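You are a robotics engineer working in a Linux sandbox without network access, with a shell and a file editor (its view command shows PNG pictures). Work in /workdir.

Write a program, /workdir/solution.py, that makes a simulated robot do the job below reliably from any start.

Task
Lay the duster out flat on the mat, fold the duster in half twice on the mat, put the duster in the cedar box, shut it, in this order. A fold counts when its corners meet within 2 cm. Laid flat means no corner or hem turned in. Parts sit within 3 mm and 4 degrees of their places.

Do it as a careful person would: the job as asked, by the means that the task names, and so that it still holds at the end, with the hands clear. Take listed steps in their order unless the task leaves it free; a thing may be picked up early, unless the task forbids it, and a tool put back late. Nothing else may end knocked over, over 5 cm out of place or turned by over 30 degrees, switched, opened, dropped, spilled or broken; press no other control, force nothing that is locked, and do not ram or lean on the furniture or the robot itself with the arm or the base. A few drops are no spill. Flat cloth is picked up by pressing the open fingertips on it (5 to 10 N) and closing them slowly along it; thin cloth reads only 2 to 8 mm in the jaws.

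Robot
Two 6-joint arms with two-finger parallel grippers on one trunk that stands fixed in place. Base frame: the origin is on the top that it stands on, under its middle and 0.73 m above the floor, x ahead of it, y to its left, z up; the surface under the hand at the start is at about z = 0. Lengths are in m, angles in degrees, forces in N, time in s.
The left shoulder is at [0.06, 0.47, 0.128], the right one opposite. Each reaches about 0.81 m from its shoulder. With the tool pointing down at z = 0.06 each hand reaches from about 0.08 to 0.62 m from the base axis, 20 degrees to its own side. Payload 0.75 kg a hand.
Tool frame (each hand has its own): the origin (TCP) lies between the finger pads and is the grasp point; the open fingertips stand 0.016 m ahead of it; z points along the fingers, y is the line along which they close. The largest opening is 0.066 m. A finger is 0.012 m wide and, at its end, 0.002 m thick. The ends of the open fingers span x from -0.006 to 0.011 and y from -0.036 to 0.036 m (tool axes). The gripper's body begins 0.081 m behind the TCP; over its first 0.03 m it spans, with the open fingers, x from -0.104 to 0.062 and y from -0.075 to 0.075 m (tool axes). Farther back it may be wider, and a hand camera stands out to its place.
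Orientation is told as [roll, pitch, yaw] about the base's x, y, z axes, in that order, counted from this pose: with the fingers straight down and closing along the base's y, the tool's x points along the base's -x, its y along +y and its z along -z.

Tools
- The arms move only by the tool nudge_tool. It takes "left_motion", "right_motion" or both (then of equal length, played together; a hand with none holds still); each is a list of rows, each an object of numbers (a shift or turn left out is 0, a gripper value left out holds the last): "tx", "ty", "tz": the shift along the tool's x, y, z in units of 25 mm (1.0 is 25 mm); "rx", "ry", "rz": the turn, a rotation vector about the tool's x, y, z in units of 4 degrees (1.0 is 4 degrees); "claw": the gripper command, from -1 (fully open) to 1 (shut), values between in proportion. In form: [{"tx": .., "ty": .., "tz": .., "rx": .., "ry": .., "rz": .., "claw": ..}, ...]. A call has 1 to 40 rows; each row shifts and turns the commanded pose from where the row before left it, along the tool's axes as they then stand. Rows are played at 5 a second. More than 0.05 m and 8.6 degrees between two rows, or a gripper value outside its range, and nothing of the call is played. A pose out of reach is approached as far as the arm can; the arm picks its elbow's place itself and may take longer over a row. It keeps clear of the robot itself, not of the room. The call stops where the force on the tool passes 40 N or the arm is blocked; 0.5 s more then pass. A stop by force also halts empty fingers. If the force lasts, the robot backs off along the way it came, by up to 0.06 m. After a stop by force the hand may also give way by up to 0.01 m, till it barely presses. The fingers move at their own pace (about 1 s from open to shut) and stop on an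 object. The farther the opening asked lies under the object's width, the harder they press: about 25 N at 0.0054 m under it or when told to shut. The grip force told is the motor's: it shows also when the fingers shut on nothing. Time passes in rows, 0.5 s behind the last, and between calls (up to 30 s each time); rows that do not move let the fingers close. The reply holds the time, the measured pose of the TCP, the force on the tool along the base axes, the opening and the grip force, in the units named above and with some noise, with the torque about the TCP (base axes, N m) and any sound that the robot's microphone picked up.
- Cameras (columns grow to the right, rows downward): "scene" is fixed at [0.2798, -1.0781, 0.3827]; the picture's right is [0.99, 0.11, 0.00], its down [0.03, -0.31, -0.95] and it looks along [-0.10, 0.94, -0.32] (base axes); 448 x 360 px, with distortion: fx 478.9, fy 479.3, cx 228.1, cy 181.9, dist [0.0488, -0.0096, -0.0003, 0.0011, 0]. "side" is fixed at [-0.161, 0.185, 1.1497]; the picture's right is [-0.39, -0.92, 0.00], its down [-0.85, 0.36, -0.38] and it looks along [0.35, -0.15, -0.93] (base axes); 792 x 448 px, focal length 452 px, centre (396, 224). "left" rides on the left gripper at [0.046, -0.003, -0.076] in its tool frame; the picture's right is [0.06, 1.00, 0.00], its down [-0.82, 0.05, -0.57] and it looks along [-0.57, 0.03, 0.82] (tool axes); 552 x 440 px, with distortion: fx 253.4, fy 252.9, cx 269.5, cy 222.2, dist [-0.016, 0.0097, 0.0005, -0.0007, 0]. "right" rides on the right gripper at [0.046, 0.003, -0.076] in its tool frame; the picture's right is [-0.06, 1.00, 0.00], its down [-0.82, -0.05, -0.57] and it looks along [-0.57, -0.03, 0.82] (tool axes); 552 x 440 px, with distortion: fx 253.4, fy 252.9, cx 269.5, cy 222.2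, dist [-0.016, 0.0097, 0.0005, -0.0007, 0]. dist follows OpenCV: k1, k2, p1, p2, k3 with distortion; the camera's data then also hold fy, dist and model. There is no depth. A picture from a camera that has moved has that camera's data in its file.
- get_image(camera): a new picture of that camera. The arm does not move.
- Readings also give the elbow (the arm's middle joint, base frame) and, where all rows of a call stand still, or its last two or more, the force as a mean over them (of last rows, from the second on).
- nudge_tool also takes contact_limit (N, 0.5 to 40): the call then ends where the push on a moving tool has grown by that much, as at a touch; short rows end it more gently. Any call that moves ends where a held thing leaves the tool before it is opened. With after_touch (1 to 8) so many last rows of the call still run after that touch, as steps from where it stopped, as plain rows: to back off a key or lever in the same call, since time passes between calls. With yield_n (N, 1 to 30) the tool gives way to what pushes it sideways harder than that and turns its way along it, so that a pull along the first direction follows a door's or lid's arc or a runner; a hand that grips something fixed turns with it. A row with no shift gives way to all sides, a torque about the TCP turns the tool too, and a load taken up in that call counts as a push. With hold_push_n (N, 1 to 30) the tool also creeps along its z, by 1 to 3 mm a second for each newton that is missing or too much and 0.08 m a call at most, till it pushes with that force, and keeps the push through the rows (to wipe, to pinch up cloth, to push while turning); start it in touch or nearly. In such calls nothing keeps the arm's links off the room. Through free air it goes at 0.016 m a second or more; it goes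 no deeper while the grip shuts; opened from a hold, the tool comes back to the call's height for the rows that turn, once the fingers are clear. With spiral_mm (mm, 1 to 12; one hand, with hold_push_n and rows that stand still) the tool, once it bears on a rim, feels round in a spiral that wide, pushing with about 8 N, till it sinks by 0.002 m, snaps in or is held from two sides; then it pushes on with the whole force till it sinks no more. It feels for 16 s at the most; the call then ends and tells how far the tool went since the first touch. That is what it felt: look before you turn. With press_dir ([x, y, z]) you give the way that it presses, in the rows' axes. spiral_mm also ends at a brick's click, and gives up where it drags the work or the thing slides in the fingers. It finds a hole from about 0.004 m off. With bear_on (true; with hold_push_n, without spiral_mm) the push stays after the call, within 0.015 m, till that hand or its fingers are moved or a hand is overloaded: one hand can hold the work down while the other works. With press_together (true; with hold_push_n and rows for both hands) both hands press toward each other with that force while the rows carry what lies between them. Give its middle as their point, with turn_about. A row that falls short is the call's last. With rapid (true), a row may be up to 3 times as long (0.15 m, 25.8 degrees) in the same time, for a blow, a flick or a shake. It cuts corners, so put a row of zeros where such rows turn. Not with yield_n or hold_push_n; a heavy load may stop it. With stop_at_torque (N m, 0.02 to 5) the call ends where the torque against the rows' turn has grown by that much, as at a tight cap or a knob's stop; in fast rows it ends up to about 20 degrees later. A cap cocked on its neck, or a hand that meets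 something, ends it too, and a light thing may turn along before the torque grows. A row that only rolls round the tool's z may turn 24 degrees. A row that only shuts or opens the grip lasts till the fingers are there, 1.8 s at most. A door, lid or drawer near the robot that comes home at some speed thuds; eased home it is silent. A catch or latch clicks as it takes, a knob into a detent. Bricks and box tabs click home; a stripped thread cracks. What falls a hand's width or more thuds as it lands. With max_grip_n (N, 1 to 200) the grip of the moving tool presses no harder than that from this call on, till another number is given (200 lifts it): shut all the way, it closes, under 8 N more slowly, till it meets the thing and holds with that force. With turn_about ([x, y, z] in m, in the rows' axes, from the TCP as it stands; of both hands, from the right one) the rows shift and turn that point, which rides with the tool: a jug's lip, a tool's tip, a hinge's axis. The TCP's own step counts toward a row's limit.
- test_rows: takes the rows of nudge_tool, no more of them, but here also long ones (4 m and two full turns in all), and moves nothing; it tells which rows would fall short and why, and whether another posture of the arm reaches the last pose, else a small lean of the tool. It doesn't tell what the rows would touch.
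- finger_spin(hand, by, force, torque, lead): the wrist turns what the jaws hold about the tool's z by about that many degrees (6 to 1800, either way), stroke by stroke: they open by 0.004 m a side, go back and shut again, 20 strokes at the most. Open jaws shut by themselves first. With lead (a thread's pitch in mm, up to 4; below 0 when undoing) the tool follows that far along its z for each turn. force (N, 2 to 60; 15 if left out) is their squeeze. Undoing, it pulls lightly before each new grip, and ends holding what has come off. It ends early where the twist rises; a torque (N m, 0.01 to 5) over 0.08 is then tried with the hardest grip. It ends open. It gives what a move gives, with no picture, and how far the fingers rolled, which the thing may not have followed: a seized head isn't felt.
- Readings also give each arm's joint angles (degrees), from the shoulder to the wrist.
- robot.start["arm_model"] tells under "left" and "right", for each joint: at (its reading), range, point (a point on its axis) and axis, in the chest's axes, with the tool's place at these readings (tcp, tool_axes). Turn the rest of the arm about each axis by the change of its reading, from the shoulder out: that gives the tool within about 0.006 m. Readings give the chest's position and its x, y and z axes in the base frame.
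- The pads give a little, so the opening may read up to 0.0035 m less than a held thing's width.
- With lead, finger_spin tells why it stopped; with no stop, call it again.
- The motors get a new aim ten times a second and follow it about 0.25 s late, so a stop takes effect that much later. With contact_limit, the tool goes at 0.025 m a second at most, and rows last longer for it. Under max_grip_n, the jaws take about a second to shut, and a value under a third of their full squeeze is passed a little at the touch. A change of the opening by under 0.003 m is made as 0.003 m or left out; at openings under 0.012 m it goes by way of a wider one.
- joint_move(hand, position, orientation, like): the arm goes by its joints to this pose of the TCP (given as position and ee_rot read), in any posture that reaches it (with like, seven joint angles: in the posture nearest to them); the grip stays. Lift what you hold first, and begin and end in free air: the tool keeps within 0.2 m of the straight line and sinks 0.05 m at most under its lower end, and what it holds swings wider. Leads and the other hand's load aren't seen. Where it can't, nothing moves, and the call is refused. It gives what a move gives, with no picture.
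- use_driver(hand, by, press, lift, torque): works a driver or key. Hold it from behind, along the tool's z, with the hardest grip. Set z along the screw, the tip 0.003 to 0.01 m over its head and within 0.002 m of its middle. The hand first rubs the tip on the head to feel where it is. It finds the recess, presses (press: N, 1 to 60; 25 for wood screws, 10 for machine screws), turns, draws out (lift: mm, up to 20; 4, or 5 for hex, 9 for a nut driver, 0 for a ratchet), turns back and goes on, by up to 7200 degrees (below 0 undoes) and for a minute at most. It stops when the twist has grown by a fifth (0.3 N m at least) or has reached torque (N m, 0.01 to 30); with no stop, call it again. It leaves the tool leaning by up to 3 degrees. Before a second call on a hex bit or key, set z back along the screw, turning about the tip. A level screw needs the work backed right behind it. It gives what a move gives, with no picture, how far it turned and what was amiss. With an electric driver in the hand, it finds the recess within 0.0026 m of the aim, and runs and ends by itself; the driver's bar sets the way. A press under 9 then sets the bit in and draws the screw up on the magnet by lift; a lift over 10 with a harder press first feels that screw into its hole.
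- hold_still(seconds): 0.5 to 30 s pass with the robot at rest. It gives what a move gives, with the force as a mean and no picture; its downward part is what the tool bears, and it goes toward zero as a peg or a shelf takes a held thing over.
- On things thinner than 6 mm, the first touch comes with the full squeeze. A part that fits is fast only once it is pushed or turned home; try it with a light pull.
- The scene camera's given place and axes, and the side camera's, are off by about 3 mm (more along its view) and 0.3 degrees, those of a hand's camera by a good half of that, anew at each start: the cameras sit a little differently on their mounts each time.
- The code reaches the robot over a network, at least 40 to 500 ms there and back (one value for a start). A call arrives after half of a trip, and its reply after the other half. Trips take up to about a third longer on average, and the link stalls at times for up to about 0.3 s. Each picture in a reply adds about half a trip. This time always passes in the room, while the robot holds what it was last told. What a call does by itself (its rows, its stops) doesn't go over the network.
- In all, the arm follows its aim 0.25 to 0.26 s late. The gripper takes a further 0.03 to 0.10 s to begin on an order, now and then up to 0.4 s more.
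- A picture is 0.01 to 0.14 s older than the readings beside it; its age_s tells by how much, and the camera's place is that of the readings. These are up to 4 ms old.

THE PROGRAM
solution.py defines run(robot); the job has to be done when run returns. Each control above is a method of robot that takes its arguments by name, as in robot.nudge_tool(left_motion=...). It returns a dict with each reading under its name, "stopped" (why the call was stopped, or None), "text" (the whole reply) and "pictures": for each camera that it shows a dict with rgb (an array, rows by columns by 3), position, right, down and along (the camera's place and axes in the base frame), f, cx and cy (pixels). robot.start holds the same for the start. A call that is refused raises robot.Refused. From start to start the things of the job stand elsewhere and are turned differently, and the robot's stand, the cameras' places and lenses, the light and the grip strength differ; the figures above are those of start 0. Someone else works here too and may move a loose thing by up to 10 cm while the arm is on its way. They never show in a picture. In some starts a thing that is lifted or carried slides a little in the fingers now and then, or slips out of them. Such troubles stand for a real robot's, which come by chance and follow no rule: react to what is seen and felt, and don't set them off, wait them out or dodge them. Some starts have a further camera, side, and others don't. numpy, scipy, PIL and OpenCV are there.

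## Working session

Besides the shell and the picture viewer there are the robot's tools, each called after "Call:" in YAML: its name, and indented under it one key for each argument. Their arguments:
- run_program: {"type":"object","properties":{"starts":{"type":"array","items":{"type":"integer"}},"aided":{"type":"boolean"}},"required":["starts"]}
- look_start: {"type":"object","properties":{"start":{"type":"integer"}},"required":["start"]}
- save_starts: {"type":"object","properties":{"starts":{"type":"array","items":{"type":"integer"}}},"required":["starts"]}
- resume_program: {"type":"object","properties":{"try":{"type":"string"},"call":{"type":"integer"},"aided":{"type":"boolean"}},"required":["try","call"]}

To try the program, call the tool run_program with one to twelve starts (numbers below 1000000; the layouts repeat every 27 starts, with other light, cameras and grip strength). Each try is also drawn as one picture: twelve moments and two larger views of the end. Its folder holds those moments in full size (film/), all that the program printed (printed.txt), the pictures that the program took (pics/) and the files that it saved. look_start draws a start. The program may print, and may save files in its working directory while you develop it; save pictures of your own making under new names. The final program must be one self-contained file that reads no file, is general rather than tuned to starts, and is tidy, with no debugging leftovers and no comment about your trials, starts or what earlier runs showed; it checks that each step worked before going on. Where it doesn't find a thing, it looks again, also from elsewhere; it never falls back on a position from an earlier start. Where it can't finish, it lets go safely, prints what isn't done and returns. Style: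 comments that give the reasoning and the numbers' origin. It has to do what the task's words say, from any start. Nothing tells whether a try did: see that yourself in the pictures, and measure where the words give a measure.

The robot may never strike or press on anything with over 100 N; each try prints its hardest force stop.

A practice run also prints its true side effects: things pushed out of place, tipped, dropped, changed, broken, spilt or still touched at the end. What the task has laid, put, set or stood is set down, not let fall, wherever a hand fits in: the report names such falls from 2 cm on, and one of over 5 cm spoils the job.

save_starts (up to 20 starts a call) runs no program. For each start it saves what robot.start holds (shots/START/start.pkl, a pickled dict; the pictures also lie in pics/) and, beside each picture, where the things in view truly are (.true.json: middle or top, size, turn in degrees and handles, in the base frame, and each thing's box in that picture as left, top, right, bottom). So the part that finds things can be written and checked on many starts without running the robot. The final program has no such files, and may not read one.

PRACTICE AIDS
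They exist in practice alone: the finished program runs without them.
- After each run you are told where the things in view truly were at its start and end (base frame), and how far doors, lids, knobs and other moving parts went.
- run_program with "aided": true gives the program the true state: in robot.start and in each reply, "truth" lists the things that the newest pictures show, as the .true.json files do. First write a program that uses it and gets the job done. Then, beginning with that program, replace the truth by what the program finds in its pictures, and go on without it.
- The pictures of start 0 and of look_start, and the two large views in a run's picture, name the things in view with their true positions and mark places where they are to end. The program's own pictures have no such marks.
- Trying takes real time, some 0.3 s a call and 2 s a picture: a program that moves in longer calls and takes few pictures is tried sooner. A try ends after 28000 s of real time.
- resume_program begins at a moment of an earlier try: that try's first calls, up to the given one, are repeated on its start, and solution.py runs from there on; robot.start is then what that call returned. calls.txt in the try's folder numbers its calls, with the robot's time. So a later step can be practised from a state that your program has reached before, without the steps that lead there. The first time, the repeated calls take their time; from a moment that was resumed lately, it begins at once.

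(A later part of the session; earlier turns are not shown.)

```bash
cd /workdir && cat src/75_fold.py src/70_flat.py
```

```text
# ---------------------------------------------------------------- plans for folding and stowing

def first_folds(rig, flat, place):
    """Pinched up by the middles of its side hems, the cloth hangs in two equal halves: that is the fold.

    The hands then turn a quarter and lay it over to the left.  They lean outward just enough to
    pinch at the same time: one pinch alone would pull the cloth askew.
    """
    right, left = flat.at(0.5, 0), flat.at(0.5, 1)
    along = unit(left - right)
    spots = left - 0.022 * along, right + 0.022 * along
    for end_y, way, crease, lean in itertools.product((0.095, 0.075, 0.055), (0.18, 0.16), (180, 0), (10, 13)):
        # The lower half goes round the outside of the bend, so it is given 7 mm more than the upper one.
        grips = {arm: Grip(spot + 0.0035 * heading(crease), attitude(bearing(along) + 90 + 90 * side_of(arm), lean))
                 for arm, spot in zip(rig.arms, spots)}
        end = place + vec(-0.004, end_y)
        if hands_gap(*(grip.pose(0.005) for grip in grips.values())) >= HANDS_APART:
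            # The cloth is let down till its corners touch before it moves on.  They are then dragged
            # over the mat for 4 cm, which keeps the lower ones from being rolled under.
            yield lambda: Lay(grips, 0.044, 0.13, end - vec(0, way), end, wrap(crease - bearing(along)), drop=0.022)


class TurnOver:
    """A plan for the second fold: the strip's far end is turned over onto its near end.

    A pinch from above would leave the lower layer behind, and a finger pushed under the cloth would
    shift it.  So the left hand pinches the crease, which joins the layers, and lifts it until the far
    end stands on its hems like a ramp.  The right hand's jaws go round the ramp's foot.  The ramp is
    lowered onto one finger while the other rolls on top, and they take the corners by their faces.
    """

    BITE = 0.03
    # The holds, as distances from the far edge and from the strip's side.
    CREASE_HOLD, CORNER_HOLD = (0.04, 0.022), (0.03, 0.03)
    # The stiff crease holds the upper half back and to the right, and the beak draws the corners
    # along as it leaves.  So each hand goes this much farther toward the robot and to the left.
    CREASE_LAG, CORNER_LAG = (0.0, 0.008), (0.006, 0.005)
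    # The left fingertips on their way up: how far they have gone toward the hems, their height and tilt.
    RAMP = ((0.0, 0.015, 0), (0.005, 0.03, 25), (0.015, 0.055, 25), (0.03, 0.078, 20), (0.047, 0.093, 12))
    # The right hand's inner fingertip as the ramp comes down: its distances from where the far edge
    # and the hems lay, and its height; then the hand's heading, tilt and roll.
    ROLL = ((0.009, 0.056, 0.016, 170, 46, 10), (0.011, 0.043, 0.013, 164, 48, 35),
            (0.014, 0.032, 0.011, 157, 49, 62), (0.019, 0.026, 0.009, 150, 50, 90))

    def __init__(self, rig, strip, near_end, lean):
        left, right = rig.arms
        ahead = self.ahead = unit(strip.at(1, 0.5) - strip.at(0, 0.5))
        aside = self.aside = across(ahead)
        yaw = bearing(ahead)

        def tilted(tilt, turn, lean):
            return rotation(-vec(ahead, 0) * np.radians(tilt)) @ attitude(yaw + turn, lean)

        # The strip is first drawn ahead, so that the left hand ends clear of the mast.
        self.drag = ahead * max(0.01, near_end - strip.at(0, 1)[0])
        self.target = strip.at(0, 0) + self.drag
        self.starts, self.ends = {}, {}
        for arm, side, (depth, inset), (back, over) in ((left, 1, self.CREASE_HOLD, self.CREASE_LAG),
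                                                        (right, 0, self.CORNER_HOLD, self.CORNER_LAG)):
            inward = -side_of(arm) * inset * aside
            self.starts[arm] = strip.at(1, side) - depth * ahead + inward
            self.ends[arm] = strip.at(0, side) + self.drag + (depth - back) * ahead + inward + over * aside
        # The inner finger stays put, while the outer one pushes the crease up against it.
        self.grips = {left: Grip(self.starts[left] + aside * self.BITE / 2, attitude(yaw, lean), -aside).anchored()}
        self.lift = [tip_pose(vec(self.starts[left] - way * aside, height), tilted(tilt, 0, lean))
                     for way, height, tilt in self.RAMP]
        roll = [skimming(strip.at(1, 0) - depth * ahead + inset * aside, beak(heading(yaw + turn), tilt, -roll),
                         FULL_OPENING, height) for depth, inset, height, turn, tilt, roll in self.ROLL]
        self.before = shifted(roll[0], vec(0.04 * ahead, 0.002))
        self.lowering = [dict(zip(rig.arms, poses)) for poses in zip(self.lift[::-1], roll)]
        # Each hand's axes at the turn's start, top and end.  Both keep their wrists outward.
        self.axes = {left: (tilted(25, 0, lean), tilted(0, -90, 44), tilted(35, -180, 20)),
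                     right: (roll[-1][:3, :3], tilted(0, 90, 38), beak(heading(yaw + 30), 45, 90))}
        self.heights = {left: (0.03, 0.02), right: (0.02, 0.012)}

    def arc(self, shares, shift=0.0):
        """Stages of the turn.  It is flatter than a half circle, so the cloth never pulls taut."""
        stages = []
        for share in shares:
            stages.append({})
            for arm, axes in self.axes.items():
                start, end = self.starts[arm] + self.drag, self.ends[arm] + shift
                half = int(share > 0.5)
                R = between(pose_of(0, axes[half]), pose_of(0, axes[half + 1]), 2 * share - half)[:3, :3]
                height = np.interp(share, (0, 1), self.heights[arm]) + 0.33 * norm(end - start) * np.sin(np.pi * share)
                stages[-1][arm] = tip_pose(vec(start + (end - start) * (1 - np.cos(np.pi * share)) / 2, height), R)
        return stages

    def reach_in(self, rig):
        return rig.route({rig.right: shifted(self.before, vec(-0.02 * self.aside, 0.05))}) + [{rig.right: self.before}]

    def stages(self, rig):
        lift = [{rig.left: pose} for pose in self.lift]
        return (approach(rig, hover(self.grips)) + lift[:1] + self.reach_in(rig) + lift[1:] + self.lowering
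                + self.arc(np.linspace(0, 1, 9)))

    def take(self, rig):
        left, right = rig.arms
        if (not pinch(rig, self.grips, self.BITE) or rig.move({left: self.lift[0]}, speed=0.06)
                or rig.follow(self.reach_in(rig), speed=0.2) or rig.move({left: self.lift[1:]}, speed=0.08)):
            return False
        rig.settle({left: self.lift[-1], right: self.before}, within=0.002, tries=2)
        # Each aim stays ahead of its hand by what friction and weight hold the hand back.
        leads = {arm: arm.aim @ inverse(arm.pose) for arm in rig.arms}
        for stages in (self.lowering[:1], self.lowering[1:]):
            if rig.follow([{arm: leads[arm] @ pose for arm, pose in stage.items()} for stage in stages], speed=0.06):
                return False
        rig.settle(self.lowering[-1], within=0.003, tries=1)
        # Two flat layers read 2.4 mm, and one reads half of that.
        if shut_beak(rig, right) and holding([left]) and right.width > 0.0017:
            return True
        draw_out(rig, [right])
        return False

    def near_corner(self, rig, expected):
        """How far the near corner lies from its planned place: the stiff crease pushes it about."""
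        shift = corner_shift(rig.look(rig.right), self.target, -self.ahead - self.aside)
        return expected if shift is None else shift

    def carry(self, rig):
        """True if the cloth stayed in both hands until it lay."""
        if rig.follow(self.arc(np.linspace(0, 0.87, 8)), speed=0.1) or not holding(rig.arms):
            return False
        # Following the near corner pushes it a little farther, so it is looked at twice.
        shift = self.near_corner(rig, vec(0, 0))
        rig.follow(self.arc([0.87], shift), speed=0.06)
        last, = self.arc([1.0], self.near_corner(rig, shift))
        rig.move(last, speed=0.06)
        rig.settle(last, tries=2)
        draw_out(rig, rig.arms)
        return True


def second_folds(rig, strip, place):
    for near_end, lean in itertools.product((-0.105, -0.09), (30, 36)):
        yield lambda: TurnOver(rig, strip, place[0] + near_end, lean)


class Stow:
    """A plan: the left hand takes the packet well inside its left side and lays it into the box.

    Held on a crease, the layers would fan out as they hang; held far from both creases, they cannot.
    But cloth does not slide up a finger.  So the right hand first nips the closed corner, which stands
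    off the mat, and lifts it: the left hand's finger then gets under that side without touching it.
    """

    OPENING, LIFT = 0.04, 0.055             # of the right hand
    # The left hand's lower fingertip on its way under the packet, as (distance outside it, height).
    # Above 6 mm it may pass between the packet's halves, and below 2 mm it digs into the mat.
    RUN = ((0.028, 0.012), (0.025, 0.0075), (0.017, 0.0045), (0.004, 0.004), (-0.01, 0.004), (-0.024, 0.0045))
    # It enters at this share of the way from the corner on the mat to the nip; nearer, the side sags too low.
    SHARE = 0.54
    # The fingertips' way down, as (distance past the box's middle, height).  The packet hangs 0.09 m
    # below them: its low end brushes over the rim, and so trails when it lands.
    WAY_IN = ((-0.12, 0.19), (-0.12, 0.16), (-0.08, 0.135), (-0.045, 0.105), (-0.015, 0.072), (0.005, 0.047),
              (0.02, 0.035))

    def __init__(self, rig, packet, box, skew, height, least_nip):
        ahead, out = unit(packet.at(1, 0.5) - packet.at(0, 0.5)), unit(packet.at(1, 1) - packet.middle)
        aside, yaw = across(ahead), bearing(ahead)
        reach = packet.outline.rim @ out
        corner = packet.outline.rim[reach > reach.max() - 0.015].mean(0)
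        corner = corner + out * (reach.max() - corner @ out)
        R, self.least_nip = beak(heading(yaw + 180 - skew), 45, -90), least_nip
        self.before = {rig.right: skimming(corner + 0.012 * out, R, self.OPENING, 0.012)}
        self.nip = [skimming(corner + way * out, R, self.OPENING, height) for way in (0.012, -0.018)]
        # As it lifts, the right hand swings its wrist out of the left one's way, and draws the packet 1 cm along.
        self.lift = tip_pose(vec(corner - 0.024 * out, self.LIFT), beak(heading(yaw + 165 - skew), 68, -90))
        self.foot, self.outward = packet.at(0, 1) + 0.01 * out, aside - ahead
        edge, R = self.foot + self.SHARE * (tip_of(self.lift)[:2] - self.foot), beak(-aside, 45, 90)
        self.lookout = {rig.left: skimming(edge + 0.036 * aside - 0.012 * ahead, R, FULL_OPENING, 0.025)}
        self.run = [skimming(edge + way * aside, R, FULL_OPENING, height) for way, height in self.RUN]
        inward, held = heading(yaw + 90 + wrap(box[1] - yaw, 90)), tip_of(self.run[-1])[:2]
        middle = box[0] + 0.005 * across(inward)    # the hold lies that far beyond the middle of the side
        way_in = [tip_pose(vec(middle + way * inward, height), beak(-inward, 35, 90)) for way, height in self.WAY_IN]
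        self.way = [tip_pose(vec(held - 0.005 * aside, 0.06), R), tip_pose(vec(held - 0.03 * aside, 0.13), R),
                    tip_pose(vec((held + tip_of(way_in[0])[:2]) / 2, 0.185), R)] + way_in

    def stages(self, rig):
        left, right = rig.arms
        return (approach(rig, self.before) + [{right: self.lift}] + approach(rig, self.lookout)
                + [{left: self.run[-1]}, {right: shifted(self.lift, -0.05 * self.lift[:3, 2])}]
                + [{left: pose} for pose in self.way])

    def bite(self, rig):
        """The left hand goes under the lifted side and shuts."""
        arm = rig.left
        come_to(rig, self.lookout, FULL_OPENING)
        shift = corner_shift(rig.look(arm), self.foot, self.outward)
        if shift is None:
            return
        # Each step puts right what friction made the last one miss.
        goals = [pose[:3, 3] + vec((1 - self.SHARE) * shift, 0) for pose in self.run]
        if not any(rig.move({arm: shifted(arm.aim, goal - arm.pose[:3, 3])}, speed=0.04) for goal in goals):
            for _ in range(3):
                if not rig.play({arm: [(None, now) for now in vec(np.linspace(arm.width, 0, 8)[1:], 0, 0)]}):
                    break
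        # All four layers read 3 mm or more, and the upper half alone 2.4 mm.
        if not 0.0027 < arm.width < 0.012:
            draw_out(rig, [arm])

    def take(self, rig):
        right = rig.right
        come_to(rig, self.before, self.OPENING)
        # The pads give 1 mm under a squeeze of 30 N.
        if (scoop(rig, right, *self.nip) and right.width + right.squeeze / 30000 > self.least_nip
                and not rig.move({right: self.lift}, speed=0.06) and holding([right])):
            rig.settle({right: self.lift}, tries=1)
            self.bite(rig)
        draw_out(rig, [right])
        return holding([rig.left])

    def carry(self, rig):
        """True if the packet stayed in the hand until it lay in the box."""
        arm = rig.left
        rig.travel({rig.right: resting_pose(rig.right)})
        if rig.move({arm: self.way}, speed=0.1) or not holding([arm]):
            return False
        pose = arm.aim
        upward = pose[:3, 1] * np.sign(pose[2, 1])
        rig.play({arm: [(shifted(pose, upward * opening / 2), opening) for opening in (0.007, 0.014, 0.02, 0.02)]})
        rig.move({arm: [shifted(arm.aim, -pose[:3, 2] * way) for way in (0.03, 0.1)]}, speed=0.07)
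        return True


# The attempts at the nip, as (the fingertip's height, the least thickness that will do).  A nip under
# 3.8 mm has only the upper half, so the next goes lower; under 3 mm the fingertip may stick on the mat.
NIPS = ((0.004, 0.0038), (0.003, 0.0038), (0.003, 0.003), (0.004, 0.0))


def stows(rig, packet, box, nip):
    for skew in (15, 25, 35):
        yield lambda: Stow(rig, packet, box, skew, *nip)
# ---------------------------------------------------------------- plans for laying the duster out

# Where two pinches lie close together, the hands get past each other by leaning in opposite ways.
LEAN_PAIRS = ((None, None), ((25,), (-25,)), ((25,), (25,)), ((-25,), (25,)), ((35,), (35,)), ((35,), (-25,)))
MOST_TURN = 115     # of a cloth that hangs from both hands; beyond it the arms would cross


def corner_spot(outline, index, inset, aside=0.0):
    """A spot this far inside a corner of the rim, and the direction that leads in."""
    corner = outline.rim[index]
    near = outline.chart.places[outline.mask]
    inward = unit(near[np.linalg.norm(near - corner, axis=1) < 0.07].mean(0) - corner)
    return corner + inset * inward + aside * across(inward), inward


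def one_handed(arm, spot, inward, place, floor=0.0):
    """Plans that hang the cloth from one pinch and draw it across the mat from left to right."""
    start, end = place + vec(0.06, 0.2), place + vec(0.05, -0.08 if side_of(arm) > 0 else -0.21)
    for turn in (wrap(90 - bearing(inward)), 0.0):
        for grip in grips_at(arm, spot, across(inward), floor=floor):
            yield lambda: Lay({arm: grip}, 0.05, 0.35, start, end, turn)


def lays_by_a_corner(rig, outline, place, skew):
    """One hand hangs the cloth by a corner: the corner across from it then trails."""
    angles = outline.angles(0.07)
    corners = sorted(outline.corners(), key=lambda i: angles[i] + 300 * norm(outline.rim[i] - place))
    for spot, inward in [corner_spot(outline, i, 0.042) for i in corners] + [(outline.middle, vec(0, -1))]:
        for arm in sorted(rig.arms, key=lambda arm: norm(spot - arm.shoulder[:2])):
            yield from one_handed(arm, spot, heading(bearing(inward) + skew), place)


def lays_from_anywhere(rig, outline, place, chance):
    """Where the corners give no hold, any spot well inside the rim will stir the heap."""
    spots = outline.chart.places[outline.depth > min(0.03, 0.8 * outline.depth.max())]
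    for spot in chance.choice(spots, 6):
        for arm in sorted(rig.arms, key=lambda arm: norm(spot - arm.shoulder[:2])):
            yield from one_handed(arm, spot, heading(chance.uniform(0, 180)), place)


def two_handed(rig, ends, place, hang, bite, outward=True, trailing=None):
    """Plans for two pinches given as (spot, closing, slide), laid away from the robot or toward it.

    The cloth is to end on the side of the pinches that 'trailing' points to now, or on either.
    """
    options = [(wrap(90 - bearing(left[0] - right[0])), left, right) for left, right in (ends, ends[::-1])]
    for turn, left, right in sorted(options, key=lambda option: abs(option[0])):
        if abs(turn) > MOST_TURN or (trailing is not None and (heading(bearing(trailing) + turn)[0] < 0) != outward):
            continue
        # Toward the robot the lay ends close to the mast, so the hands lean away from it.
        for short, leans in itertools.product((0.0, 0.015, 0.03), LEAN_PAIRS):
            start, end = (place + vec(x, 0) for x in ((-0.08 + short, 0.2 - short) if outward
                                                      else (0.24, 0.005 - SIDE / 2 + short)))
            ahead = None if trailing is None else 0 if outward else -18
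            for grips in itertools.product(*(grips_at(arm, *spot, leans=lean)
                                             for arm, spot, lean in zip(rig.arms, (left, right), leans))):
                yield lambda: Lay(dict(zip(rig.arms, grips)), bite, hang, start, end, turn, ahead)


def lays_by_a_hem(rig, outline, place, first, last, outward, flip, deep):
    """Both hands take a hem by its ends and close along it; with 'flip' they lay it the other side up.

    Right at the edge a pinch takes all layers.  A deep one, farther in, takes the uppermost alone.
    """
    run = outline.stretch_of_rim(first, last)
    along = unit(run[-1] - run[0])
    bite, insets, ends = 0.036 if deep else 0.044, (0.026, 0.02) if deep else (0.012, 0.016), []
    for points, way in ((run, along), (run[::-1], -along)):
        # Both fingertips have to land on the cloth, also where the corner is pointed.
        for steps, inset in itertools.product(range(20 if deep else 14, 32), insets):
            skew = wrap(bearing(points[steps + 11] - points[steps - 11]) - bearing(way))
            closing = heading(bearing(way) + np.clip(skew, -10, 10))
            spot = points[steps] + inset * across(along)
            if outline.inside([spot + closing * bite / 2, spot - closing * bite / 2]).min() > 0.0055:
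                break
        ends.append((spot, closing, way * (not deep)))
    return two_handed(rig, ends, place, 0.245, bite, outward, across(-along if flip else along))


def lays_by_both_ends(rig, outline, place, skew):
    """Both hands take the points farthest apart, which leaves the two other corners hanging.

    One pinch sits beside the line between them, so that those corners do not cover each other.
    """
    gaps = np.linalg.norm(outline.rim[:, None] - outline.rim, axis=2)
    tips = sorted(np.unravel_index(gaps.argmax(), gaps.shape), key=lambda i: outline.angles(0.05)[i])
    along = unit(outline.rim[tips[1]] - outline.rim[tips[0]])
    narrow = corner_spot(outline, tips[0], 0.04)[0]
    for aside in (0.028, -0.028, 0.018, -0.018, 0.0):
        broad = corner_spot(outline, tips[1], 0.035 + abs(aside), aside)[0]
        if outline.inside([broad + across(along) * side for side in (0.022, -0.022)]).min() > 0.004:
            break
    ends = [(spot, heading(bearing(along) + 90 + skew), (0, 0)) for spot in (narrow, broad)]
    return two_handed(rig, ends, place, 0.225, 0.05)


def wipes(rig, strokes):
    """Plans for two strokes given as (spot, shift); if it can, the left hand takes the one nearer to it."""
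    def ways(arm, spot, shift, closing):
        farthest = max((spot, spot + shift), key=lambda place: norm(place - arm.shoulder[:2]))
        return [(arm, (Grip(spot, grip.R), shift)) for grip in grips_at(arm, farthest, closing)]

    pair = sorted(strokes, key=lambda stroke: norm(stroke[0] - rig.left.shoulder[:2]))
    for order, closing in itertools.product((pair, pair[::-1]), (vec(0, 1), vec(1, 1), vec(1, -1), vec(1, 0))):
        for both in itertools.product(*(ways(arm, *stroke, closing) for arm, stroke in zip(rig.arms, order))):
            yield lambda: Wipe(dict(both))


def slides(rig, quad, shift):
    """Both hands draw the open cloth along by the side that leads, which also smooths it."""
    lead = np.argmax((quad.corners + np.roll(quad.corners, -1, 0)) @ shift)
    first, last = quad.corners[lead], quad.corners[(lead + 1) % 4]
    along = unit(last - first)
    shift = shift + 0.007 * unit(shift)     # the soft joints give that much before the cloth moves
    # They part by what ripples have taken from that side's length.
    apart = along * max(0.0, SIDE - norm(last - first)) / 2
    return wipes(rig, [(first + 0.04 * along + 0.035 * across(along), shift - apart),
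                       (last - 0.04 * along + 0.035 * across(along), shift + apart)])


def irons(rig, quad, index):
    """A corner that has curled over onto the cloth stays so when the cloth hangs: it is ironed outward."""
    corner = quad.corners[index]
    inward = unit(quad.middle - corner)
    # The curl's tip lies twice as far in as its bend, and the fingers land 14 mm beyond it.
    way = np.clip(0.014 + 2 * quad.blunt[index], 0.058, FULL_OPENING + 0.006)
    for arm in sorted(rig.arms, key=lambda arm: norm(corner - arm.shoulder[:2])):
        for leans in (None, (20,), (-20,)):
            for grip in grips_at(arm, corner + way * inward, inward, inward, leans=leans):
                yield lambda: Iron(arm, grip, way - 0.006)
```

```bash
cd /workdir && cat src/60_hands.py
```

```text
# ---------------------------------------------------------------- handling cloth

PINCH_PUSH = 7.0    # newtons; within the 5 to 10 that flat cloth calls for


class Grip:
    """Where and how a hand pinches; 'slide' is the way it moves to keep one finger on its spot."""

    def __init__(self, spot, R, slide=(0.0, 0.0), floor=0.0):
        self.spot, self.R, self.slide, self.floor = vec(spot), R, vec(slide), floor

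    def pose(self, height):
        return tip_pose(vec(self.spot, self.floor + height), self.R)

    def anchored(self):
        """The same grip, rolled by more than the wrist's error, so that the finger that stays is the lower."""
        return Grip(self.spot, rotation(vec(across(self.slide), 0) * np.radians(3)) @ self.R, self.slide, self.floor)

    def shut(self, bite):
        """The same grip once the fingers have closed."""
        return Grip(self.spot + self.slide * (bite - 0.008) / 2, self.R, self.slide, self.floor)

    def touch_height(self):
        """A leaning finger lands on a corner 8 mm from its middle; the cloth is 1 mm thick."""
        return self.floor + 0.001 + 0.008 * np.sqrt(1 - self.R[2, 2] ** 2)


def grips_at(arm, spot, closing, slide=(0.0, 0.0), floor=0.0, leans=None):
    """The ways to pinch here along this direction, with the easiest first."""
    facing = bearing(spot - arm.shoulder[:2])
    yaws = sorted((bearing(closing) + 90, bearing(closing) - 90), key=lambda yaw: abs(wrap(yaw - facing)))
    for yaw in yaws:
        for lean in leans or (0, 10, -10, 20, -20, 30, -30, 38):
            grip = Grip(spot, attitude(yaw, lean), slide, floor)
            if all(arm.reaches(grip.pose(z)) for z in (0.0, 0.03)):
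                yield grip
                break


def hold(arms, rows):
    return {arm: [(None, None)] * rows for arm in arms}


def approach(rig, poses):
    """The stages that bring hands down to {arm: pose} from 7 cm above."""
    above = {arm: arm.toward(tip_of(pose) + 0.07 * UP, pose[:3, :3]) for arm, pose in poses.items()}
    return rig.route(above) + [poses]


def hover(grips):
    return {arm: grip.pose(0.03) for arm, grip in grips.items()}


def come_to(rig, poses, opening):
    stopped = rig.follow(approach(rig, poses), speed=0.24, opening=opening)
    if stopped:
        raise Trouble(f"a hand was stopped on its way: {stopped}")
    rig.settle(poses, within=0.002, tries=1)


def touch_down(rig, grips, push):
    """Sets the hovering fingertips on their spots with this force.

    The joints' friction shows in the force, so it is counted from what it reads on the way down.
    """
    def sink(shifts, shares):
        rig.play({arm: [(shifted(arm.aim, shift * share), None) for share in shares] + [(None, None)] * 3
                  for arm, shift in shifts.items()})

    sink({arm: UP * (grip.floor + 0.014 - arm.tip[2]) for arm, grip in grips.items()}, (0.4, 0.8, 1.0))
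    # A stretched arm may have bounced back at the end, and then reads less than its 3 N or more.
    idle = {arm: max(arm.force[2], 3.0) for arm in grips}
    sink({arm: vec(0.8 * (grip.spot - arm.tip[:2]), grip.touch_height() - 0.001 - arm.tip[2])
          for arm, grip in grips.items()}, (0.6, 1.0))
    for _ in range(9):
        # The arm gives about 1 mm for 3 N; close to its shoulder it is twice as stiff.
        missing = {arm: push - arm.force[2] + idle[arm] for arm in grips}
        longest = {arm: 0.004 if arm.tip[2] > grip.touch_height() + 0.007 else 0.0016 for arm, grip in grips.items()}
        shifts = {arm: -UP * np.clip(lack / 2500, -0.001, longest[arm]) for arm, lack in missing.items()
                  if not -5 < lack < 1.5}
        if not shifts:
            break
        sink(shifts, (1.0,))


def pinch(rig, grips, bite):
    """Presses the open fingertips on the cloth and closes them slowly; True if all hands hold."""
    come_to(rig, hover(grips), bite)
    touch_down(rig, grips, PINCH_PUSH)
    aims = {arm: arm.aim for arm in grips}
    # The pleat giving way between the fingers can end a call early, so it may take several.
    for _ in range(5):
        now = min(bite, max(arm.width for arm in grips))
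        openings = vec(np.linspace(now, 0, 2 + int(now / 0.005))[1:], 0, 0)
        closed = (bite - np.maximum(openings - 0.003, 0.003)) / 2
        if not rig.play({arm: [(shifted(aims[arm], vec(grip.slide, 0) * way), opening)
                               for way, opening in zip(closed, openings)] for arm, grip in grips.items()}):
            break
    return holding(grips)


def beak(direction, tilt, side):
    """Fingers that point this way, tilted from the vertical, with one of them under the other."""
    return rotation(-vec(across(direction), 0) * np.radians(tilt)) @ attitude(bearing(direction) + side)


def skimming(place, R, opening, height):
    """A beak's pose with its lower fingertip at this height over a place."""
    return tip_pose(vec(place, height) + R[:, 1] * np.sign(R[2, 1]) * opening / 2, R)


def shut_beak(rig, arm):
    """The upper finger comes down on the lower one, which rises just enough to keep off the mat."""
    pose, wide = arm.aim, arm.width
    downward = -pose[:3, 1] * np.sign(pose[2, 1])
    # The cloth giving way between the fingers can end a call early, so it may take several.
    for _ in range(3):
        openings = vec(np.linspace(min(arm.width, wide), 0, 8)[1:], 0, 0)
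        if not rig.play({arm: [(shifted(pose, (downward / 2 + 0.1 * UP) * (wide - now)), now) for now in openings]}):
            break
    return holding([arm])


def scoop(rig, arm, start, end):
    """Brings a hovering beak down to one pose, runs its lower finger to the other and shuts it."""
    rig.move({arm: shifted(arm.aim, start[:3, 3] - arm.pose[:3, 3])}, speed=0.04)
    # The aim stays ahead of the hand by what friction holds it back.  It sinks no further, though:
    # a fingertip that bears on the mat digs in and jumps.
    if rig.move({arm: shifted(end, arm.aim[:3, 3] - start[:3, 3])}, speed=0.035):
        return False
    miss = (end[:3, 3] - arm.pose[:3, 3])[:2]
    if 0.004 < norm(miss) < 0.02:
        rig.move({arm: shifted(arm.aim, vec(0.8 * miss, 0))}, speed=0.035)
    return shut_beak(rig, arm)


def draw_out(rig, arms):
    """Opens the jaws a little and draws the fingers out of the cloth along their own length."""
    rig.play({arm: [(None, max(arm.width, 0.02))] * 4 for arm in arms})
    rig.move({arm: shifted(arm.aim, -0.05 * arm.aim[:3, 2]) for arm in arms}, speed=0.06)


def holding(arms):
    """Empty jaws read 0 and a pleat of one layer about 2 mm."""
    return all(0.0008 < arm.width < 0.02 for arm in arms)


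def at_height(arm, height):
    return arm.toward(vec(tip_of(arm.aim)[:2], height), arm.aim[:3, :3])


def rise(rig, arms, height=0.11):
    low = [arm for arm in arms if arm.tip[2] < height - 0.01]
    if low:
        rig.move({arm: at_height(arm, height) for arm in low}, speed=0.15)


def let_go(rig, arms, lowest=lambda place: 0.015, opening=0.04):
    """Sets down what the hands may hold, opens them and lifts them clear.

    Fingers that still press are eased off first: opening, they would dig in.
    """
    over = {arm: arm.tip[2] - lowest(arm.tip[:2]) for arm in arms}
    off = [arm for arm in arms if arm.tip[2] < 0.007 or (holding([arm]) and over[arm] > 0.015)]
    if off:
        rig.move({arm: at_height(arm, lowest(arm.tip[:2])) for arm in off})
    shut = [arm for arm in arms if arm.width < opening - 0.005]
    if shut:
        rig.jaws(shut, opening, rows=4)
    rise(rig, arms)


def smooth_and_let_go(rig, grips, bite):
    """Opens the fingers while they press lightly, which irons the pleat out again."""
    rig.move({arm: shifted(arm.aim, UP * (Grip((0, 0), arm.pose[:3, :3]).touch_height() + 0.001 - arm.tip[2]))
              for arm in grips}, speed=0.04)
    openings = vec(0, 0, np.linspace(0.006, bite, int(bite / 0.007)), bite)
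    rig.play({arm: [(shifted(arm.aim, vec(-grip.slide, abs(arm.aim[2, 1])) * opening / 2), opening)
                    for opening in openings]
              for arm, grip in grips.items()}, hold_push_n=3.5)
    rise(rig, grips)


def carried(grips, middle, height, turn=0.0, ahead=None):
    """The hands' poses with their pinches moved as one to this middle, and turned about it.

    The hands keep their lean, unless 'ahead' tells how far the fingers are to point forward.  Side
    by side, they then need 0.18 m between their pinches, and splay by what is missing of that.
    """
    before, poses = np.mean([grip.spot for grip in grips.values()], axis=0), {}
    for arm, grip in grips.items():
        out, R = spin("z", turn)[:2, :2] @ (grip.spot - before), spin("z", turn) @ grip.R
        if ahead is not None:
            yaw, splay = bearing(out * (out @ R[:2, 1])) - 90, max(0.0, 0.09 - norm(out)) / 0.07
            R = rotation(vec(across(unit(out)), 0) * splay) @ attitude(yaw, ahead * heading(yaw)[0])
        poses[arm] = arm.toward(vec(middle + out, height), R)
    return poses


class Lay:
    """A plan: pinch, lift until the cloth hangs free, then lower it along a line so that it trails."""

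    def __init__(self, grips, bite, hang, start, end, turn, ahead=None, drop=0.0):
        self.grips, self.bite, self.start, self.end = grips, bite, start, end
        grips = {arm: grip.shut(bite) for arm, grip in grips.items()}
        self.shut = {arm: grip.pose(0.005) for arm, grip in grips.items()}
        self.order = [self.grips]
        if len(grips) == 2 and hands_gap(*self.shut.values()) < HANDS_APART:
            # Where the hands would meet, the right one pinches first and leans out of the way.
            left, right = grips
            away = rotation(vec(across(unit(grips[right].spot - grips[left].spot)), 0) * np.radians(30))
            grips[right] = Grip(grips[right].spot, away @ grips[right].R, grips[right].slide)
            self.shut[right] = grips[right].pose(0.012)
            self.order = [{arm: self.grips[arm]} for arm in (right, left)]
        self.turned = {arm: Grip(grip.spot, grip.R, spin("z", turn)[:2, :2] @ grip.slide)
                       for arm, grip in grips.items()}
        here = np.mean([grip.spot for grip in grips.values()], axis=0)
        top = hang + 0.025
        clear = min(top, 0.16)
        self.up = [carried(grips, here, 0.06), carried(grips, here, clear)]
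        self.up += [carried(grips, here + (start - here) * share, clear + (top - clear) * min(1, 2 * share),
                            turn * share, None if ahead is None or share < 0.5 else 0)
                    for share in (0.2, 0.4, 0.6, 0.8, 1.0)]
        # The way is longer than the drop.  What is to spare drags the hem just after it has
        # touched, so that it points backward before the rest comes down on it.
        top -= drop
        spare = max(0.0, norm(end - start) - top)
        heights = vec(top, top - 0.03, np.linspace(top - 0.06, 0.035, 4), 0.012)
        ways = top - heights + spare * vec(0, 0.2 + 0.2 * (drop > 0), 0.7, 0.8, 0.9, 1.0, 1.0)
        self.down = [carried(grips, start + (end - start) * share, height, turn, ahead and ahead * share ** 2)
                     for share, height in zip(ways / ways[-1], heights)]

    def stages(self, rig):
        stages = []
        for grips in self.order:
            stages += approach(rig, hover(grips)) + [{arm: grip.pose(-0.003) for arm, grip in grips.items()},
                                                     {arm: self.shut[arm] for arm in grips}]
        return stages + self.up + self.down

    def take(self, rig):
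        *first, last = self.order
        for grips in first:
            if not pinch(rig, grips, self.bite) or rig.move({arm: self.shut[arm] for arm in grips}):
                return False
        return pinch(rig, last, self.bite) and holding(self.grips)

    def carry(self, rig, speed=0.12):
        """True if the cloth stayed in all hands until it lay."""
        if rig.follow(self.up, speed=min(speed, 0.16)) or not holding(self.grips):
            return False
        if speed < 0.24:
            rig.play(hold(self.grips, 3))       # the swing dies down
            return not rig.follow(self.down, speed=speed) and holding(self.grips)
        # A stretched arm hangs up to 2 cm low, and a hem that still lay on the mat would be rolled under.
        rig.play({arm: [(shifted(arm.aim, UP * (pose[2, 3] - arm.pose[2, 3]) * share), None) for share in (0.5, 1, 1)]
                  for arm, pose in self.up[-1].items()})
        return not (rig.follow(self.down[1:-1], speed=speed, rapid=True) or rig.follow(self.down[-1:], speed=0.1))


class Wipe:
    """A plan: drag shut fingertips over the cloth; strokes are {arm: (grip, shift)}."""

    def __init__(self, strokes):
        self.grips = {arm: grip for arm, (grip, _) in strokes.items()}
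        self.shifts = {arm: vec(shift, 0) for arm, (_, shift) in strokes.items()}

    def stages(self, rig):
        return approach(rig, hover(self.grips)) + [
            {arm: shifted(grip.pose(0.005), share * self.shifts[arm]) for arm, grip in self.grips.items()}
            for share in (0, 1)]

    def carry(self, rig):
        come_to(rig, hover(self.grips), 0.0)
        touch_down(rig, self.grips, 3.5)
        shares = vec(0, np.linspace(0, 1, int(max(map(norm, self.shifts.values())) / 0.006) + 2))
        rig.play({arm: [(shifted(arm.aim, shift * share), None) for share in shares]
                  for arm, shift in self.shifts.items()}, hold_push_n=3.5)
        rise(rig, self.grips)


class Iron:
    """A plan: shut fingertips land inside a curled corner and open until the outer one stands on its tip.

    That turns the corner out, but a curl has set into the cloth and would rise again.  So the
    fingers then close a little: the hump between them bends the cloth the other way.
    """

    BACK = 0.018    # how far they close; a tighter hump would set as well

    def __init__(self, arm, grip, opening):
        self.arm, self.grip, self.opening = arm, grip, opening
        self.grips, self.outward = {arm: grip.anchored()}, vec(-grip.slide, 0)

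    def stages(self, rig):
        opened = shifted(self.grip.pose(0.005), self.outward * self.opening / 2)
        return approach(rig, hover(self.grips)) + [{self.arm: opened}]

    def carry(self, rig):
        arm = self.arm
        come_to(rig, hover(self.grips), 0.0)
        touch_down(rig, self.grips, 3.5)
        rig.play({arm: [(shifted(arm.aim, self.outward * opening / 2), opening)
                        for opening in vec(0, np.linspace(0.006, self.opening, 7), self.opening)]}, hold_push_n=4)
        # Rolled back and 2 mm lower, the outer finger bears as hard as the inner one.
        level = self.grip.R @ self.grips[arm].R.T @ arm.aim[:3, :3]
        rig.move({arm: pose_of(arm.aim[:3, 3] - 0.002 * UP, level)}, speed=0.03)
        rig.play({arm: [(shifted(arm.aim, -self.outward * way / 2), self.opening - way)
                        for way in self.BACK * vec(np.linspace(0, 1, 5), 1, 1)]})
        rise(rig, [arm])


def clears(stages, wooden):
    """Whether the hands keep over the height of the box wherever it may stand."""
    hand = np.vstack([HAND, [(0, y, TIP_AHEAD) for y in (-0.02, 0.02)]])
    points = np.vstack([placed(hand, pose) for stage in stages for pose in stage.values()])
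    return not np.any(wooden(points[:, :2]) & (points[:, 2] < BOX_RIM + 0.006))


def first_feasible(rig, makers, wooden=None):
    """The first plan that the arms can carry out; each maker builds one or raises Trouble."""
    for make in makers:
        try:
            plan = make()
            stages = plan.stages(rig)
        except Trouble:
            continue
        if (wooden is None or clears(stages, wooden)) and rig.allows(stages):
            return plan
    return None
```

```bash
cd /workdir && cat src/58_scout.py src/30_view.py; cat tmp/ev.py; cat tmp/ds.py
```

```text
# ---------------------------------------------------------------- looking about

# Fingertip poses (x, y, z, yaw, lean).  The first list scans the bench in front of the robot; the
# others count from the mat's middle and differ in every joint, so that each offset shows.
SCAN = [(0.24, -0.22, 0.24, 20, -25), (0.32, -0.08, 0.2, 45, -10), (0.38, -0.32, 0.24, 20, -20),
        (0.2, -0.3, 0.24, 80, 0)]
SIGHTS = {"right": [(0.04, -0.03, 0.2, 110, -10), (0.11, 0.01, 0.08, 60, 10), (0.04, -0.07, 0.1, -20, 0),
                    (0.04, -0.17, 0.16, 50, 20), (0.1, -0.05, 0.15, 0, -15), (0.06, 0.0, 0.14, 80, 0)],
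          "left": [(0.14, 0.33, 0.24, -90, -10), (0.02, 0.31, 0.2, -80, 15), (0.06, 0.15, 0.12, -140, 0),
                   (0.04, 0.13, 0.08, -70, 15), (0.06, 0.15, 0.13, 0, -10), (0.1, 0.13, 0.15, -45, 0),
                   (0.08, 0.18, 0.16, -100, 10)]}
ENOUGH_SIGHTS = 5


def side_of(arm):
    return np.sign(arm.shoulder[1])


def resting_pose(arm):
    """High up, clear of the mat and of the other arm."""
    return tip_pose(vec(0.27, 0.27 * side_of(arm), 0.2), attitude(-50 * side_of(arm)))


class Scout:
    """Moves the hands' cameras about to find the mat, the box, its lid and the duster."""

    def __init__(self, rig):
        self.rig = rig
        self.calibration = Calibration(rig)
        self.views = [arm.view for arm in rig.arms]

    def on_mat(self, x, y):
        return (self.calibration.mat @ vec(x, y, 0, 1))[:2]

    def from_mat(self, places):
        return (places - self.calibration.mat[:2, 3]) @ self.calibration.mat[:2, :2]

    def wooden(self, places):
        """The side of the bench beyond the mat's left edge, where the box has its place."""
        return self.from_mat(places)[..., 1] > MAT_SIZE / 2 + 0.008

    def look_from(self, arm, pose):
        """A picture from this pose, with the other hand out of the way; None if it cannot get there."""
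        rig, other = self.rig, self.rig.other(arm)
        if not arm.reaches(pose):
            return None
        goals = {arm: pose}
        if side_of(other) * other.tip[1] < 0.22:
            goals[other] = resting_pose(other)
            if not rig.allows(rig.route(goals)):
                rig.travel({other: goals.pop(other)})
        if not rig.allows(rig.route(goals)):
            return None
        rig.travel(goals)
        self.views.append(rig.look(arm))
        return arm.view

    def rest(self):
        """Draws the hands back, first the one that is in the other's way."""
        for arm in sorted(self.rig.arms, key=lambda arm: -side_of(arm) * arm.tip[1]):
            if norm(arm.tip - tip_of(resting_pose(arm))) > 0.03:
                self.rig.travel({arm: resting_pose(arm)})

    def calibrate(self):
        def sight(arm, place, z, yaw, lean):
            view = self.look_from(arm, tip_pose(vec(place, z), attitude(yaw, lean)))
            return view is not None and self.calibration.add(view)

        if not any(sight(self.rig.right, vec(x, y), *rest) for x, y, *rest in SCAN):
            raise Trouble("the mat is not in sight")
        for arm in (self.rig.right, self.rig.left):
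            for x, y, *rest in SIGHTS[arm.name]:
                if self.calibration.count(arm) < ENOUGH_SIGHTS:
                    sight(arm, self.calibration.mat[:2, 3] + (x, y), *rest)
            if self.calibration.count(arm) < 3:
                raise Trouble(f"the {arm.name} hand's camera does not make out the mat")
        self.balance_colours()

    def balance_colours(self):
        """The mat is grey, and so tells each camera's colour cast."""
        points = np.pad(Chart(self.on_mat(0, 0), 0.36, 0.01).places, ((0, 0), (0, 0), (0, 1)))
        for view in self.views:
            view.pose = view.arm.camera_pose(view.angles, view.told)
        for arm in self.rig.arms:
            colours = [sample(view.rgb, view.project(points))[sight_quality(points, view, view.pose, view.tool) > 0]
                       for view in self.views if view.arm is arm]
            arm.grey = np.median(np.vstack(colours), axis=0) + 3

    def likely_places(self, vivid):
        """Where the pictures so far show most of the duster's colour, or of the wood's; then the rest."""
        chart = Chart((0.25, 0), 1.5, 0.01)
        points = np.dstack([chart.places, np.full(chart.places.shape[:2], 0.02)])
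        left = (np.abs(chart.places[..., 0] - 0.24) < 0.24) & (np.abs(chart.places[..., 1]) < 0.6)
        for _ in range(8):
            seen = hits = 0
            for view in self.views:
                orange, bright = hues(view)
                shown = sight_quality(points, view, view.pose, view.tool) > 0
                seen = seen + shown
                hits = hits + shown * (chart.draw(view, (orange > ORANGE) & (bright == vivid), 0.02) > 0.5)
            promise = blur(hits / np.maximum(seen, 1) + 0.05 * (seen == 0), 5)
            place = chart.places[np.unravel_index(np.argmax(np.where(left, promise, -1)), left.shape)]
            left &= np.linalg.norm(chart.places - place, axis=2) > 0.1
            yield place

    def look_down(self, arm, place, height):
        """A picture from straight over a place, with the fingers leaning out of the way."""
        for turn in (90, 60, 30):
            pose = tip_pose(UP * height, attitude(-turn * side_of(arm), -25))
            camera = pose @ inverse(arm.view.tool) @ arm.view.pose
            view = self.look_from(arm, shifted(pose, vec(place - camera[:2, 3], 0)))
            if view is not None:
                return view
        return None

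    def find(self, name, seen_in, guesses):
        """What seen_in makes of a picture from straight over the thing."""
        for place in itertools.chain(guesses, self.likely_places(vivid=False)):
            for _ in range(3):
                view = self.look_down(self.rig.left, place, 0.17)
                found = view and seen_in(view)
                if not found:
                    break
                if norm(found[0] - place) < 0.025:
                    return found
                place = found[0]
        raise Trouble(f"the {name} is not in sight")

    def view_of(self, wanted):
        """A picture that shows as much of these points as one can, as steeply as it can."""
        wanted = wanted[::max(1, len(wanted) // 300)]
        middle = wanted.mean(0)[:2]
        arm = self.rig.left if self.from_mat(middle)[1] > 0.17 else self.rig.right
        mount, now, options = inverse(arm.view.tool) @ arm.view.pose, arm.pose, []
        shifts = (-0.12, -0.06, 0, 0.06, 0.12)
        for yaw, lean, x, y, z in itertools.product((0, 45, 90), (-28, -10, 10), shifts, shifts, (0.17, 0.23, 0.3)):
            pose = tip_pose(vec(middle + (x, y), z), attitude(-yaw * side_of(arm), lean))
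            quality = sight_quality(wanted, arm.view, pose @ mount, pose)
            effort = 0.1 * norm(pose[:3, 3] - now[:3, 3]) + 0.03 * norm(rotvec_of(pose[:3, :3].T @ now[:3, :3]))
            options.append(((quality > 0).mean() + 0.5 * quality.mean() - effort, pose))
        options = (pose for _, pose in sorted(options, key=lambda option: -option[0]) if arm.reaches(pose))
        for pose in itertools.islice(options, 12):
            view = self.look_from(arm, pose)
            if view is not None:
                return view
        return None

    def inspect(self, quad):
        """The quad once more, with each corner seen from straight above: a curled one hides at a slant."""
        outline = quad.outline
        for corner in quad.corners:
            near = np.linalg.norm(outline.chart.places - corner, axis=2) < 0.02
            view = self.view_of(outline.points[near]) if outline.quality[near].mean() < 0.96 else None
            if view is not None:
                outline.add(view)
        if outline.mask is None:
            raise Trouble("the duster has gone from its place")
        return Quad(outline.close())

    def duster(self, guess=None, radius=0.19, height=0.003):
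        """The duster's whole outline, traced at this height."""
        for place in itertools.chain([] if guess is None else [guess], self.likely_places(vivid=True)):
            outline = Outline(place, height, self.wooden)
            wanted = outline.points[np.linalg.norm(outline.chart.places - place, axis=2) < radius]
            for _ in range(5):
                view = self.view_of(wanted)
                if view is not None:
                    outline.add(view)
                if view is None or outline.mask is None:
                    break
                wanted = outline.unseen()
                if len(wanted) == 0:
                    break
            if outline.mask is not None:
                return outline.close()
        raise Trouble("the duster is not in sight")
# ---------------------------------------------------------------- pictures

def sample(image, pixels):
    """The image's values at an array of (column, row) places; NaN outside of it."""
    flat = pixels.reshape(-1, 2).astype(np.float32)
    count = len(flat)
    flat = np.vstack([flat, np.zeros((-count % 1000, 2), np.float32)]).reshape(-1, 1000, 2)
    values = cv2.remap(image, flat, None, cv2.INTER_LINEAR, borderValue=(np.nan,) * 3)
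    return values.reshape(-1, *image.shape[2:])[:count].reshape(pixels.shape[:-1] + image.shape[2:])


def disc(radius):
    return cv2.getStructuringElement(cv2.MORPH_ELLIPSE, (2 * radius + 1,) * 2)


def grow(mask, radius):
    return cv2.dilate(mask.astype(np.uint8), disc(radius)) > 0


def shrink(mask, radius):
    return ~grow(~mask, radius)


def blur(image, sigma):
    return cv2.GaussianBlur(image.astype(np.float32), (0, 0), sigma)


class View:
    """A picture with its camera's true pose."""

    def __init__(self, picture, arm=None):
        self.rgb = blur(picture["rgb"], 0.7)
        self.focal = vec(picture["f"], picture.get("fy", picture["f"]))
        self.middle = vec(picture["cx"], picture["cy"])
        self.distortion = vec(picture.get("dist", np.zeros(5)))
        left, _, right = np.linalg.svd(np.array([picture[k] for k in ("right", "down", "along")]).T)
        self.told = self.pose = pose_of(picture["position"], left @ right)
        self.arm = arm
        if arm is not None:
            self.angles, self.tool = arm.angles, arm.pose
            self.pose = arm.camera_pose(self.angles, self.told)

    def project(self, points, pose=None):
        pose = self.pose if pose is None else pose
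        q = (points - pose[:3, 3]) @ pose[:3, :3]
        x, y = (q[..., i] / np.maximum(q[..., 2], 1e-3) for i in (0, 1))
        r2 = np.minimum(x * x + y * y, 3.0)     # the lens model holds within the picture only
        k1, k2, p1, p2, k3 = self.distortion
        k = 1 + r2 * (k1 + r2 * (k2 + r2 * k3))
        bent = np.stack([x * k + 2 * p1 * x * y + p2 * (r2 + 2 * x * x),
                         y * k + 2 * p2 * x * y + p1 * (r2 + 2 * y * y)], -1)
        pixels = np.clip(bent * self.focal + self.middle, -1e4, 1e4)
        return np.where(q[..., 2:] > 1e-3, pixels, -1e4)

    def rays(self, pixels):
        """Directions in the camera's own axes."""
        K = np.array([[self.focal[0], 0, self.middle[0]], [0, self.focal[1], self.middle[1]], [0, 0, 1]])
        flat = cv2.undistortPoints(np.asarray(pixels, float).reshape(-1, 1, 2), K, self.distortion)
        return np.c_[flat.reshape(-1, 2), np.ones(len(flat))]

    def on_level(self, pixels, height=0.0):
        return hit_level(self.pose, self.rays(pixels), height)


def hit_level(pose, rays, height=0.0):
    """Where a camera's rays meet the level at this height."""
    rays = rays @ pose[:3, :3].T
    return pose[:3, 3] + rays * ((height - pose[2, 3]) / np.minimum(rays[:, 2:], -1e-3))


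class Chart:
    """A square map of the bench seen from above: rows run along x and columns along y."""

    def __init__(self, middle, size, cell):
        self.cell = cell
        self.origin = np.asarray(middle[:2], float) - size / 2
        steps = np.arange(round(size / cell) + 1) * cell
        self.places = self.origin + np.stack(np.meshgrid(steps, steps, indexing="ij"), -1)

    def draw(self, view, image, height=0.0, pose=None):
        points = np.dstack([self.places, np.full(self.places.shape[:2], height)])
        return sample(image.astype(np.float32), view.project(points, pose))

    def at(self, layer, places):
        return sample(layer.astype(np.float32), ((places - self.origin) / self.cell)[..., ::-1])
from ds import *
C=pickle.load(open('/workdir/tmp/cases.pkl','rb'))
class O: pass
def quad(c):
    o=O(); o.rim=c['rim']; o.height=c['height']; return Quad(o)
def views(c): return [view_of_look(c['dir']+'/look%03d.pkl'%k) for k in c['looks']]
if __name__=='__main__':
  for c in C:
    if c['tag']!='F1' or not 0.45<c['open']<0.6: continue
    q=quad(c); t=c['truth']; o=np.argsort(t[:,0]); s=[]
    for pr in (o[:2],o[2:]):
        a,b=t[pr[np.argsort(t[pr,2])]]; s.append('%2d %s'%(norm(a-b)*1000,mm(b-a)))
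    print('%-12s'%c['name'],'near %-18s far %-18s'%tuple(s),'sides',mm(q.sides),'blunt',mm(q.blunt),'stray',mm(q.stray),q.is_folded(STRIP),len(c['looks']))
import sys,glob,pickle,numpy as np
sys.path.insert(0,'/workdir/tmp'); sys.path.insert(0,'/workdir')
import build; exec(build.lib())
mm=lambda x: np.round(np.asarray(x,float)*1000).astype(int).tolist()
def view_of_look(f):
    d=pickle.load(open(f,'rb')); st=dict(d['read']); st['arm_model']=d['model']
    if 'chest position' not in st: return None
    a=Arm(d['cam'],st); a.errors=d['errors'][d['cam']]; a.grey=d['grey'][d['cam']]
    pic=dict(d['pic']); pic['rgb']=cv2.imdecode(pic['rgb'],1)
    v=View(pic,a); v.raw=pic['rgb']; return v
def gap(c): return max(norm(a-b) for a in c for b in c)
def cases(runs,tags=('F2','box')):
  for run in runs:
    for d in sorted(glob.glob('/workdir/runs/%s_start*'%run)):
        last=None
        for f in sorted(glob.glob(d+'/out*.pkl')):
            o=pickle.load(open(f,'rb'))
            if o['tag'] in tags and o['truth'] is not None and gap(o['truth'])<(0.05 if o['tag']!='F1' else 1):
                if last is not None and np.abs(last-o['truth']).max()<0.001: continue
                last=o['truth']; o['name']=d.split('/')[-1].replace('_start',':')+' '+o['tag']; o['dir']=d
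                o['views']=[view_of_look(d+'/look%03d.pkl'%k) for k in o['looks']]
                yield o
if __name__=='__main__':
    from mont import mont
    ims=[];labs=[]
    for o in cases(sys.argv[1:]):
        v=o['views'][0]; c=o['truth']; h=c[:,2].mean()
        ch=Chart(o['quad'].mean(0),0.19,0.0005)
        im=np.nan_to_num(ch.draw(v,v.raw,h))[::-1,::-1]
        g=im[...,1]; m=np.median(g[150:230,150:230]); im=np.clip((np.repeat(g[...,None],3,2)/m-1)*400+150,0,255).astype(np.uint8).copy()
        for p in c:
            q=v.on_level(v.project(p[None]),h)[0][:2]; r,k=(q-ch.origin)/ch.cell; n=len(im)-1
            cv2.circle(im,(int(n-k),int(n-r)),2,(255,0,0) if p[2]>=np.sort(c[:,2])[2] else (0,255,255),-1)
        ims.append(im); labs.append('%s g%d z%s'%(o['name'],gap(c)*1000,mm(np.sort(c[:,2]))))
    mont(ims[:16],'/workdir/tmp/a.png',4,1,labs[:16]); print(len(ims))
```

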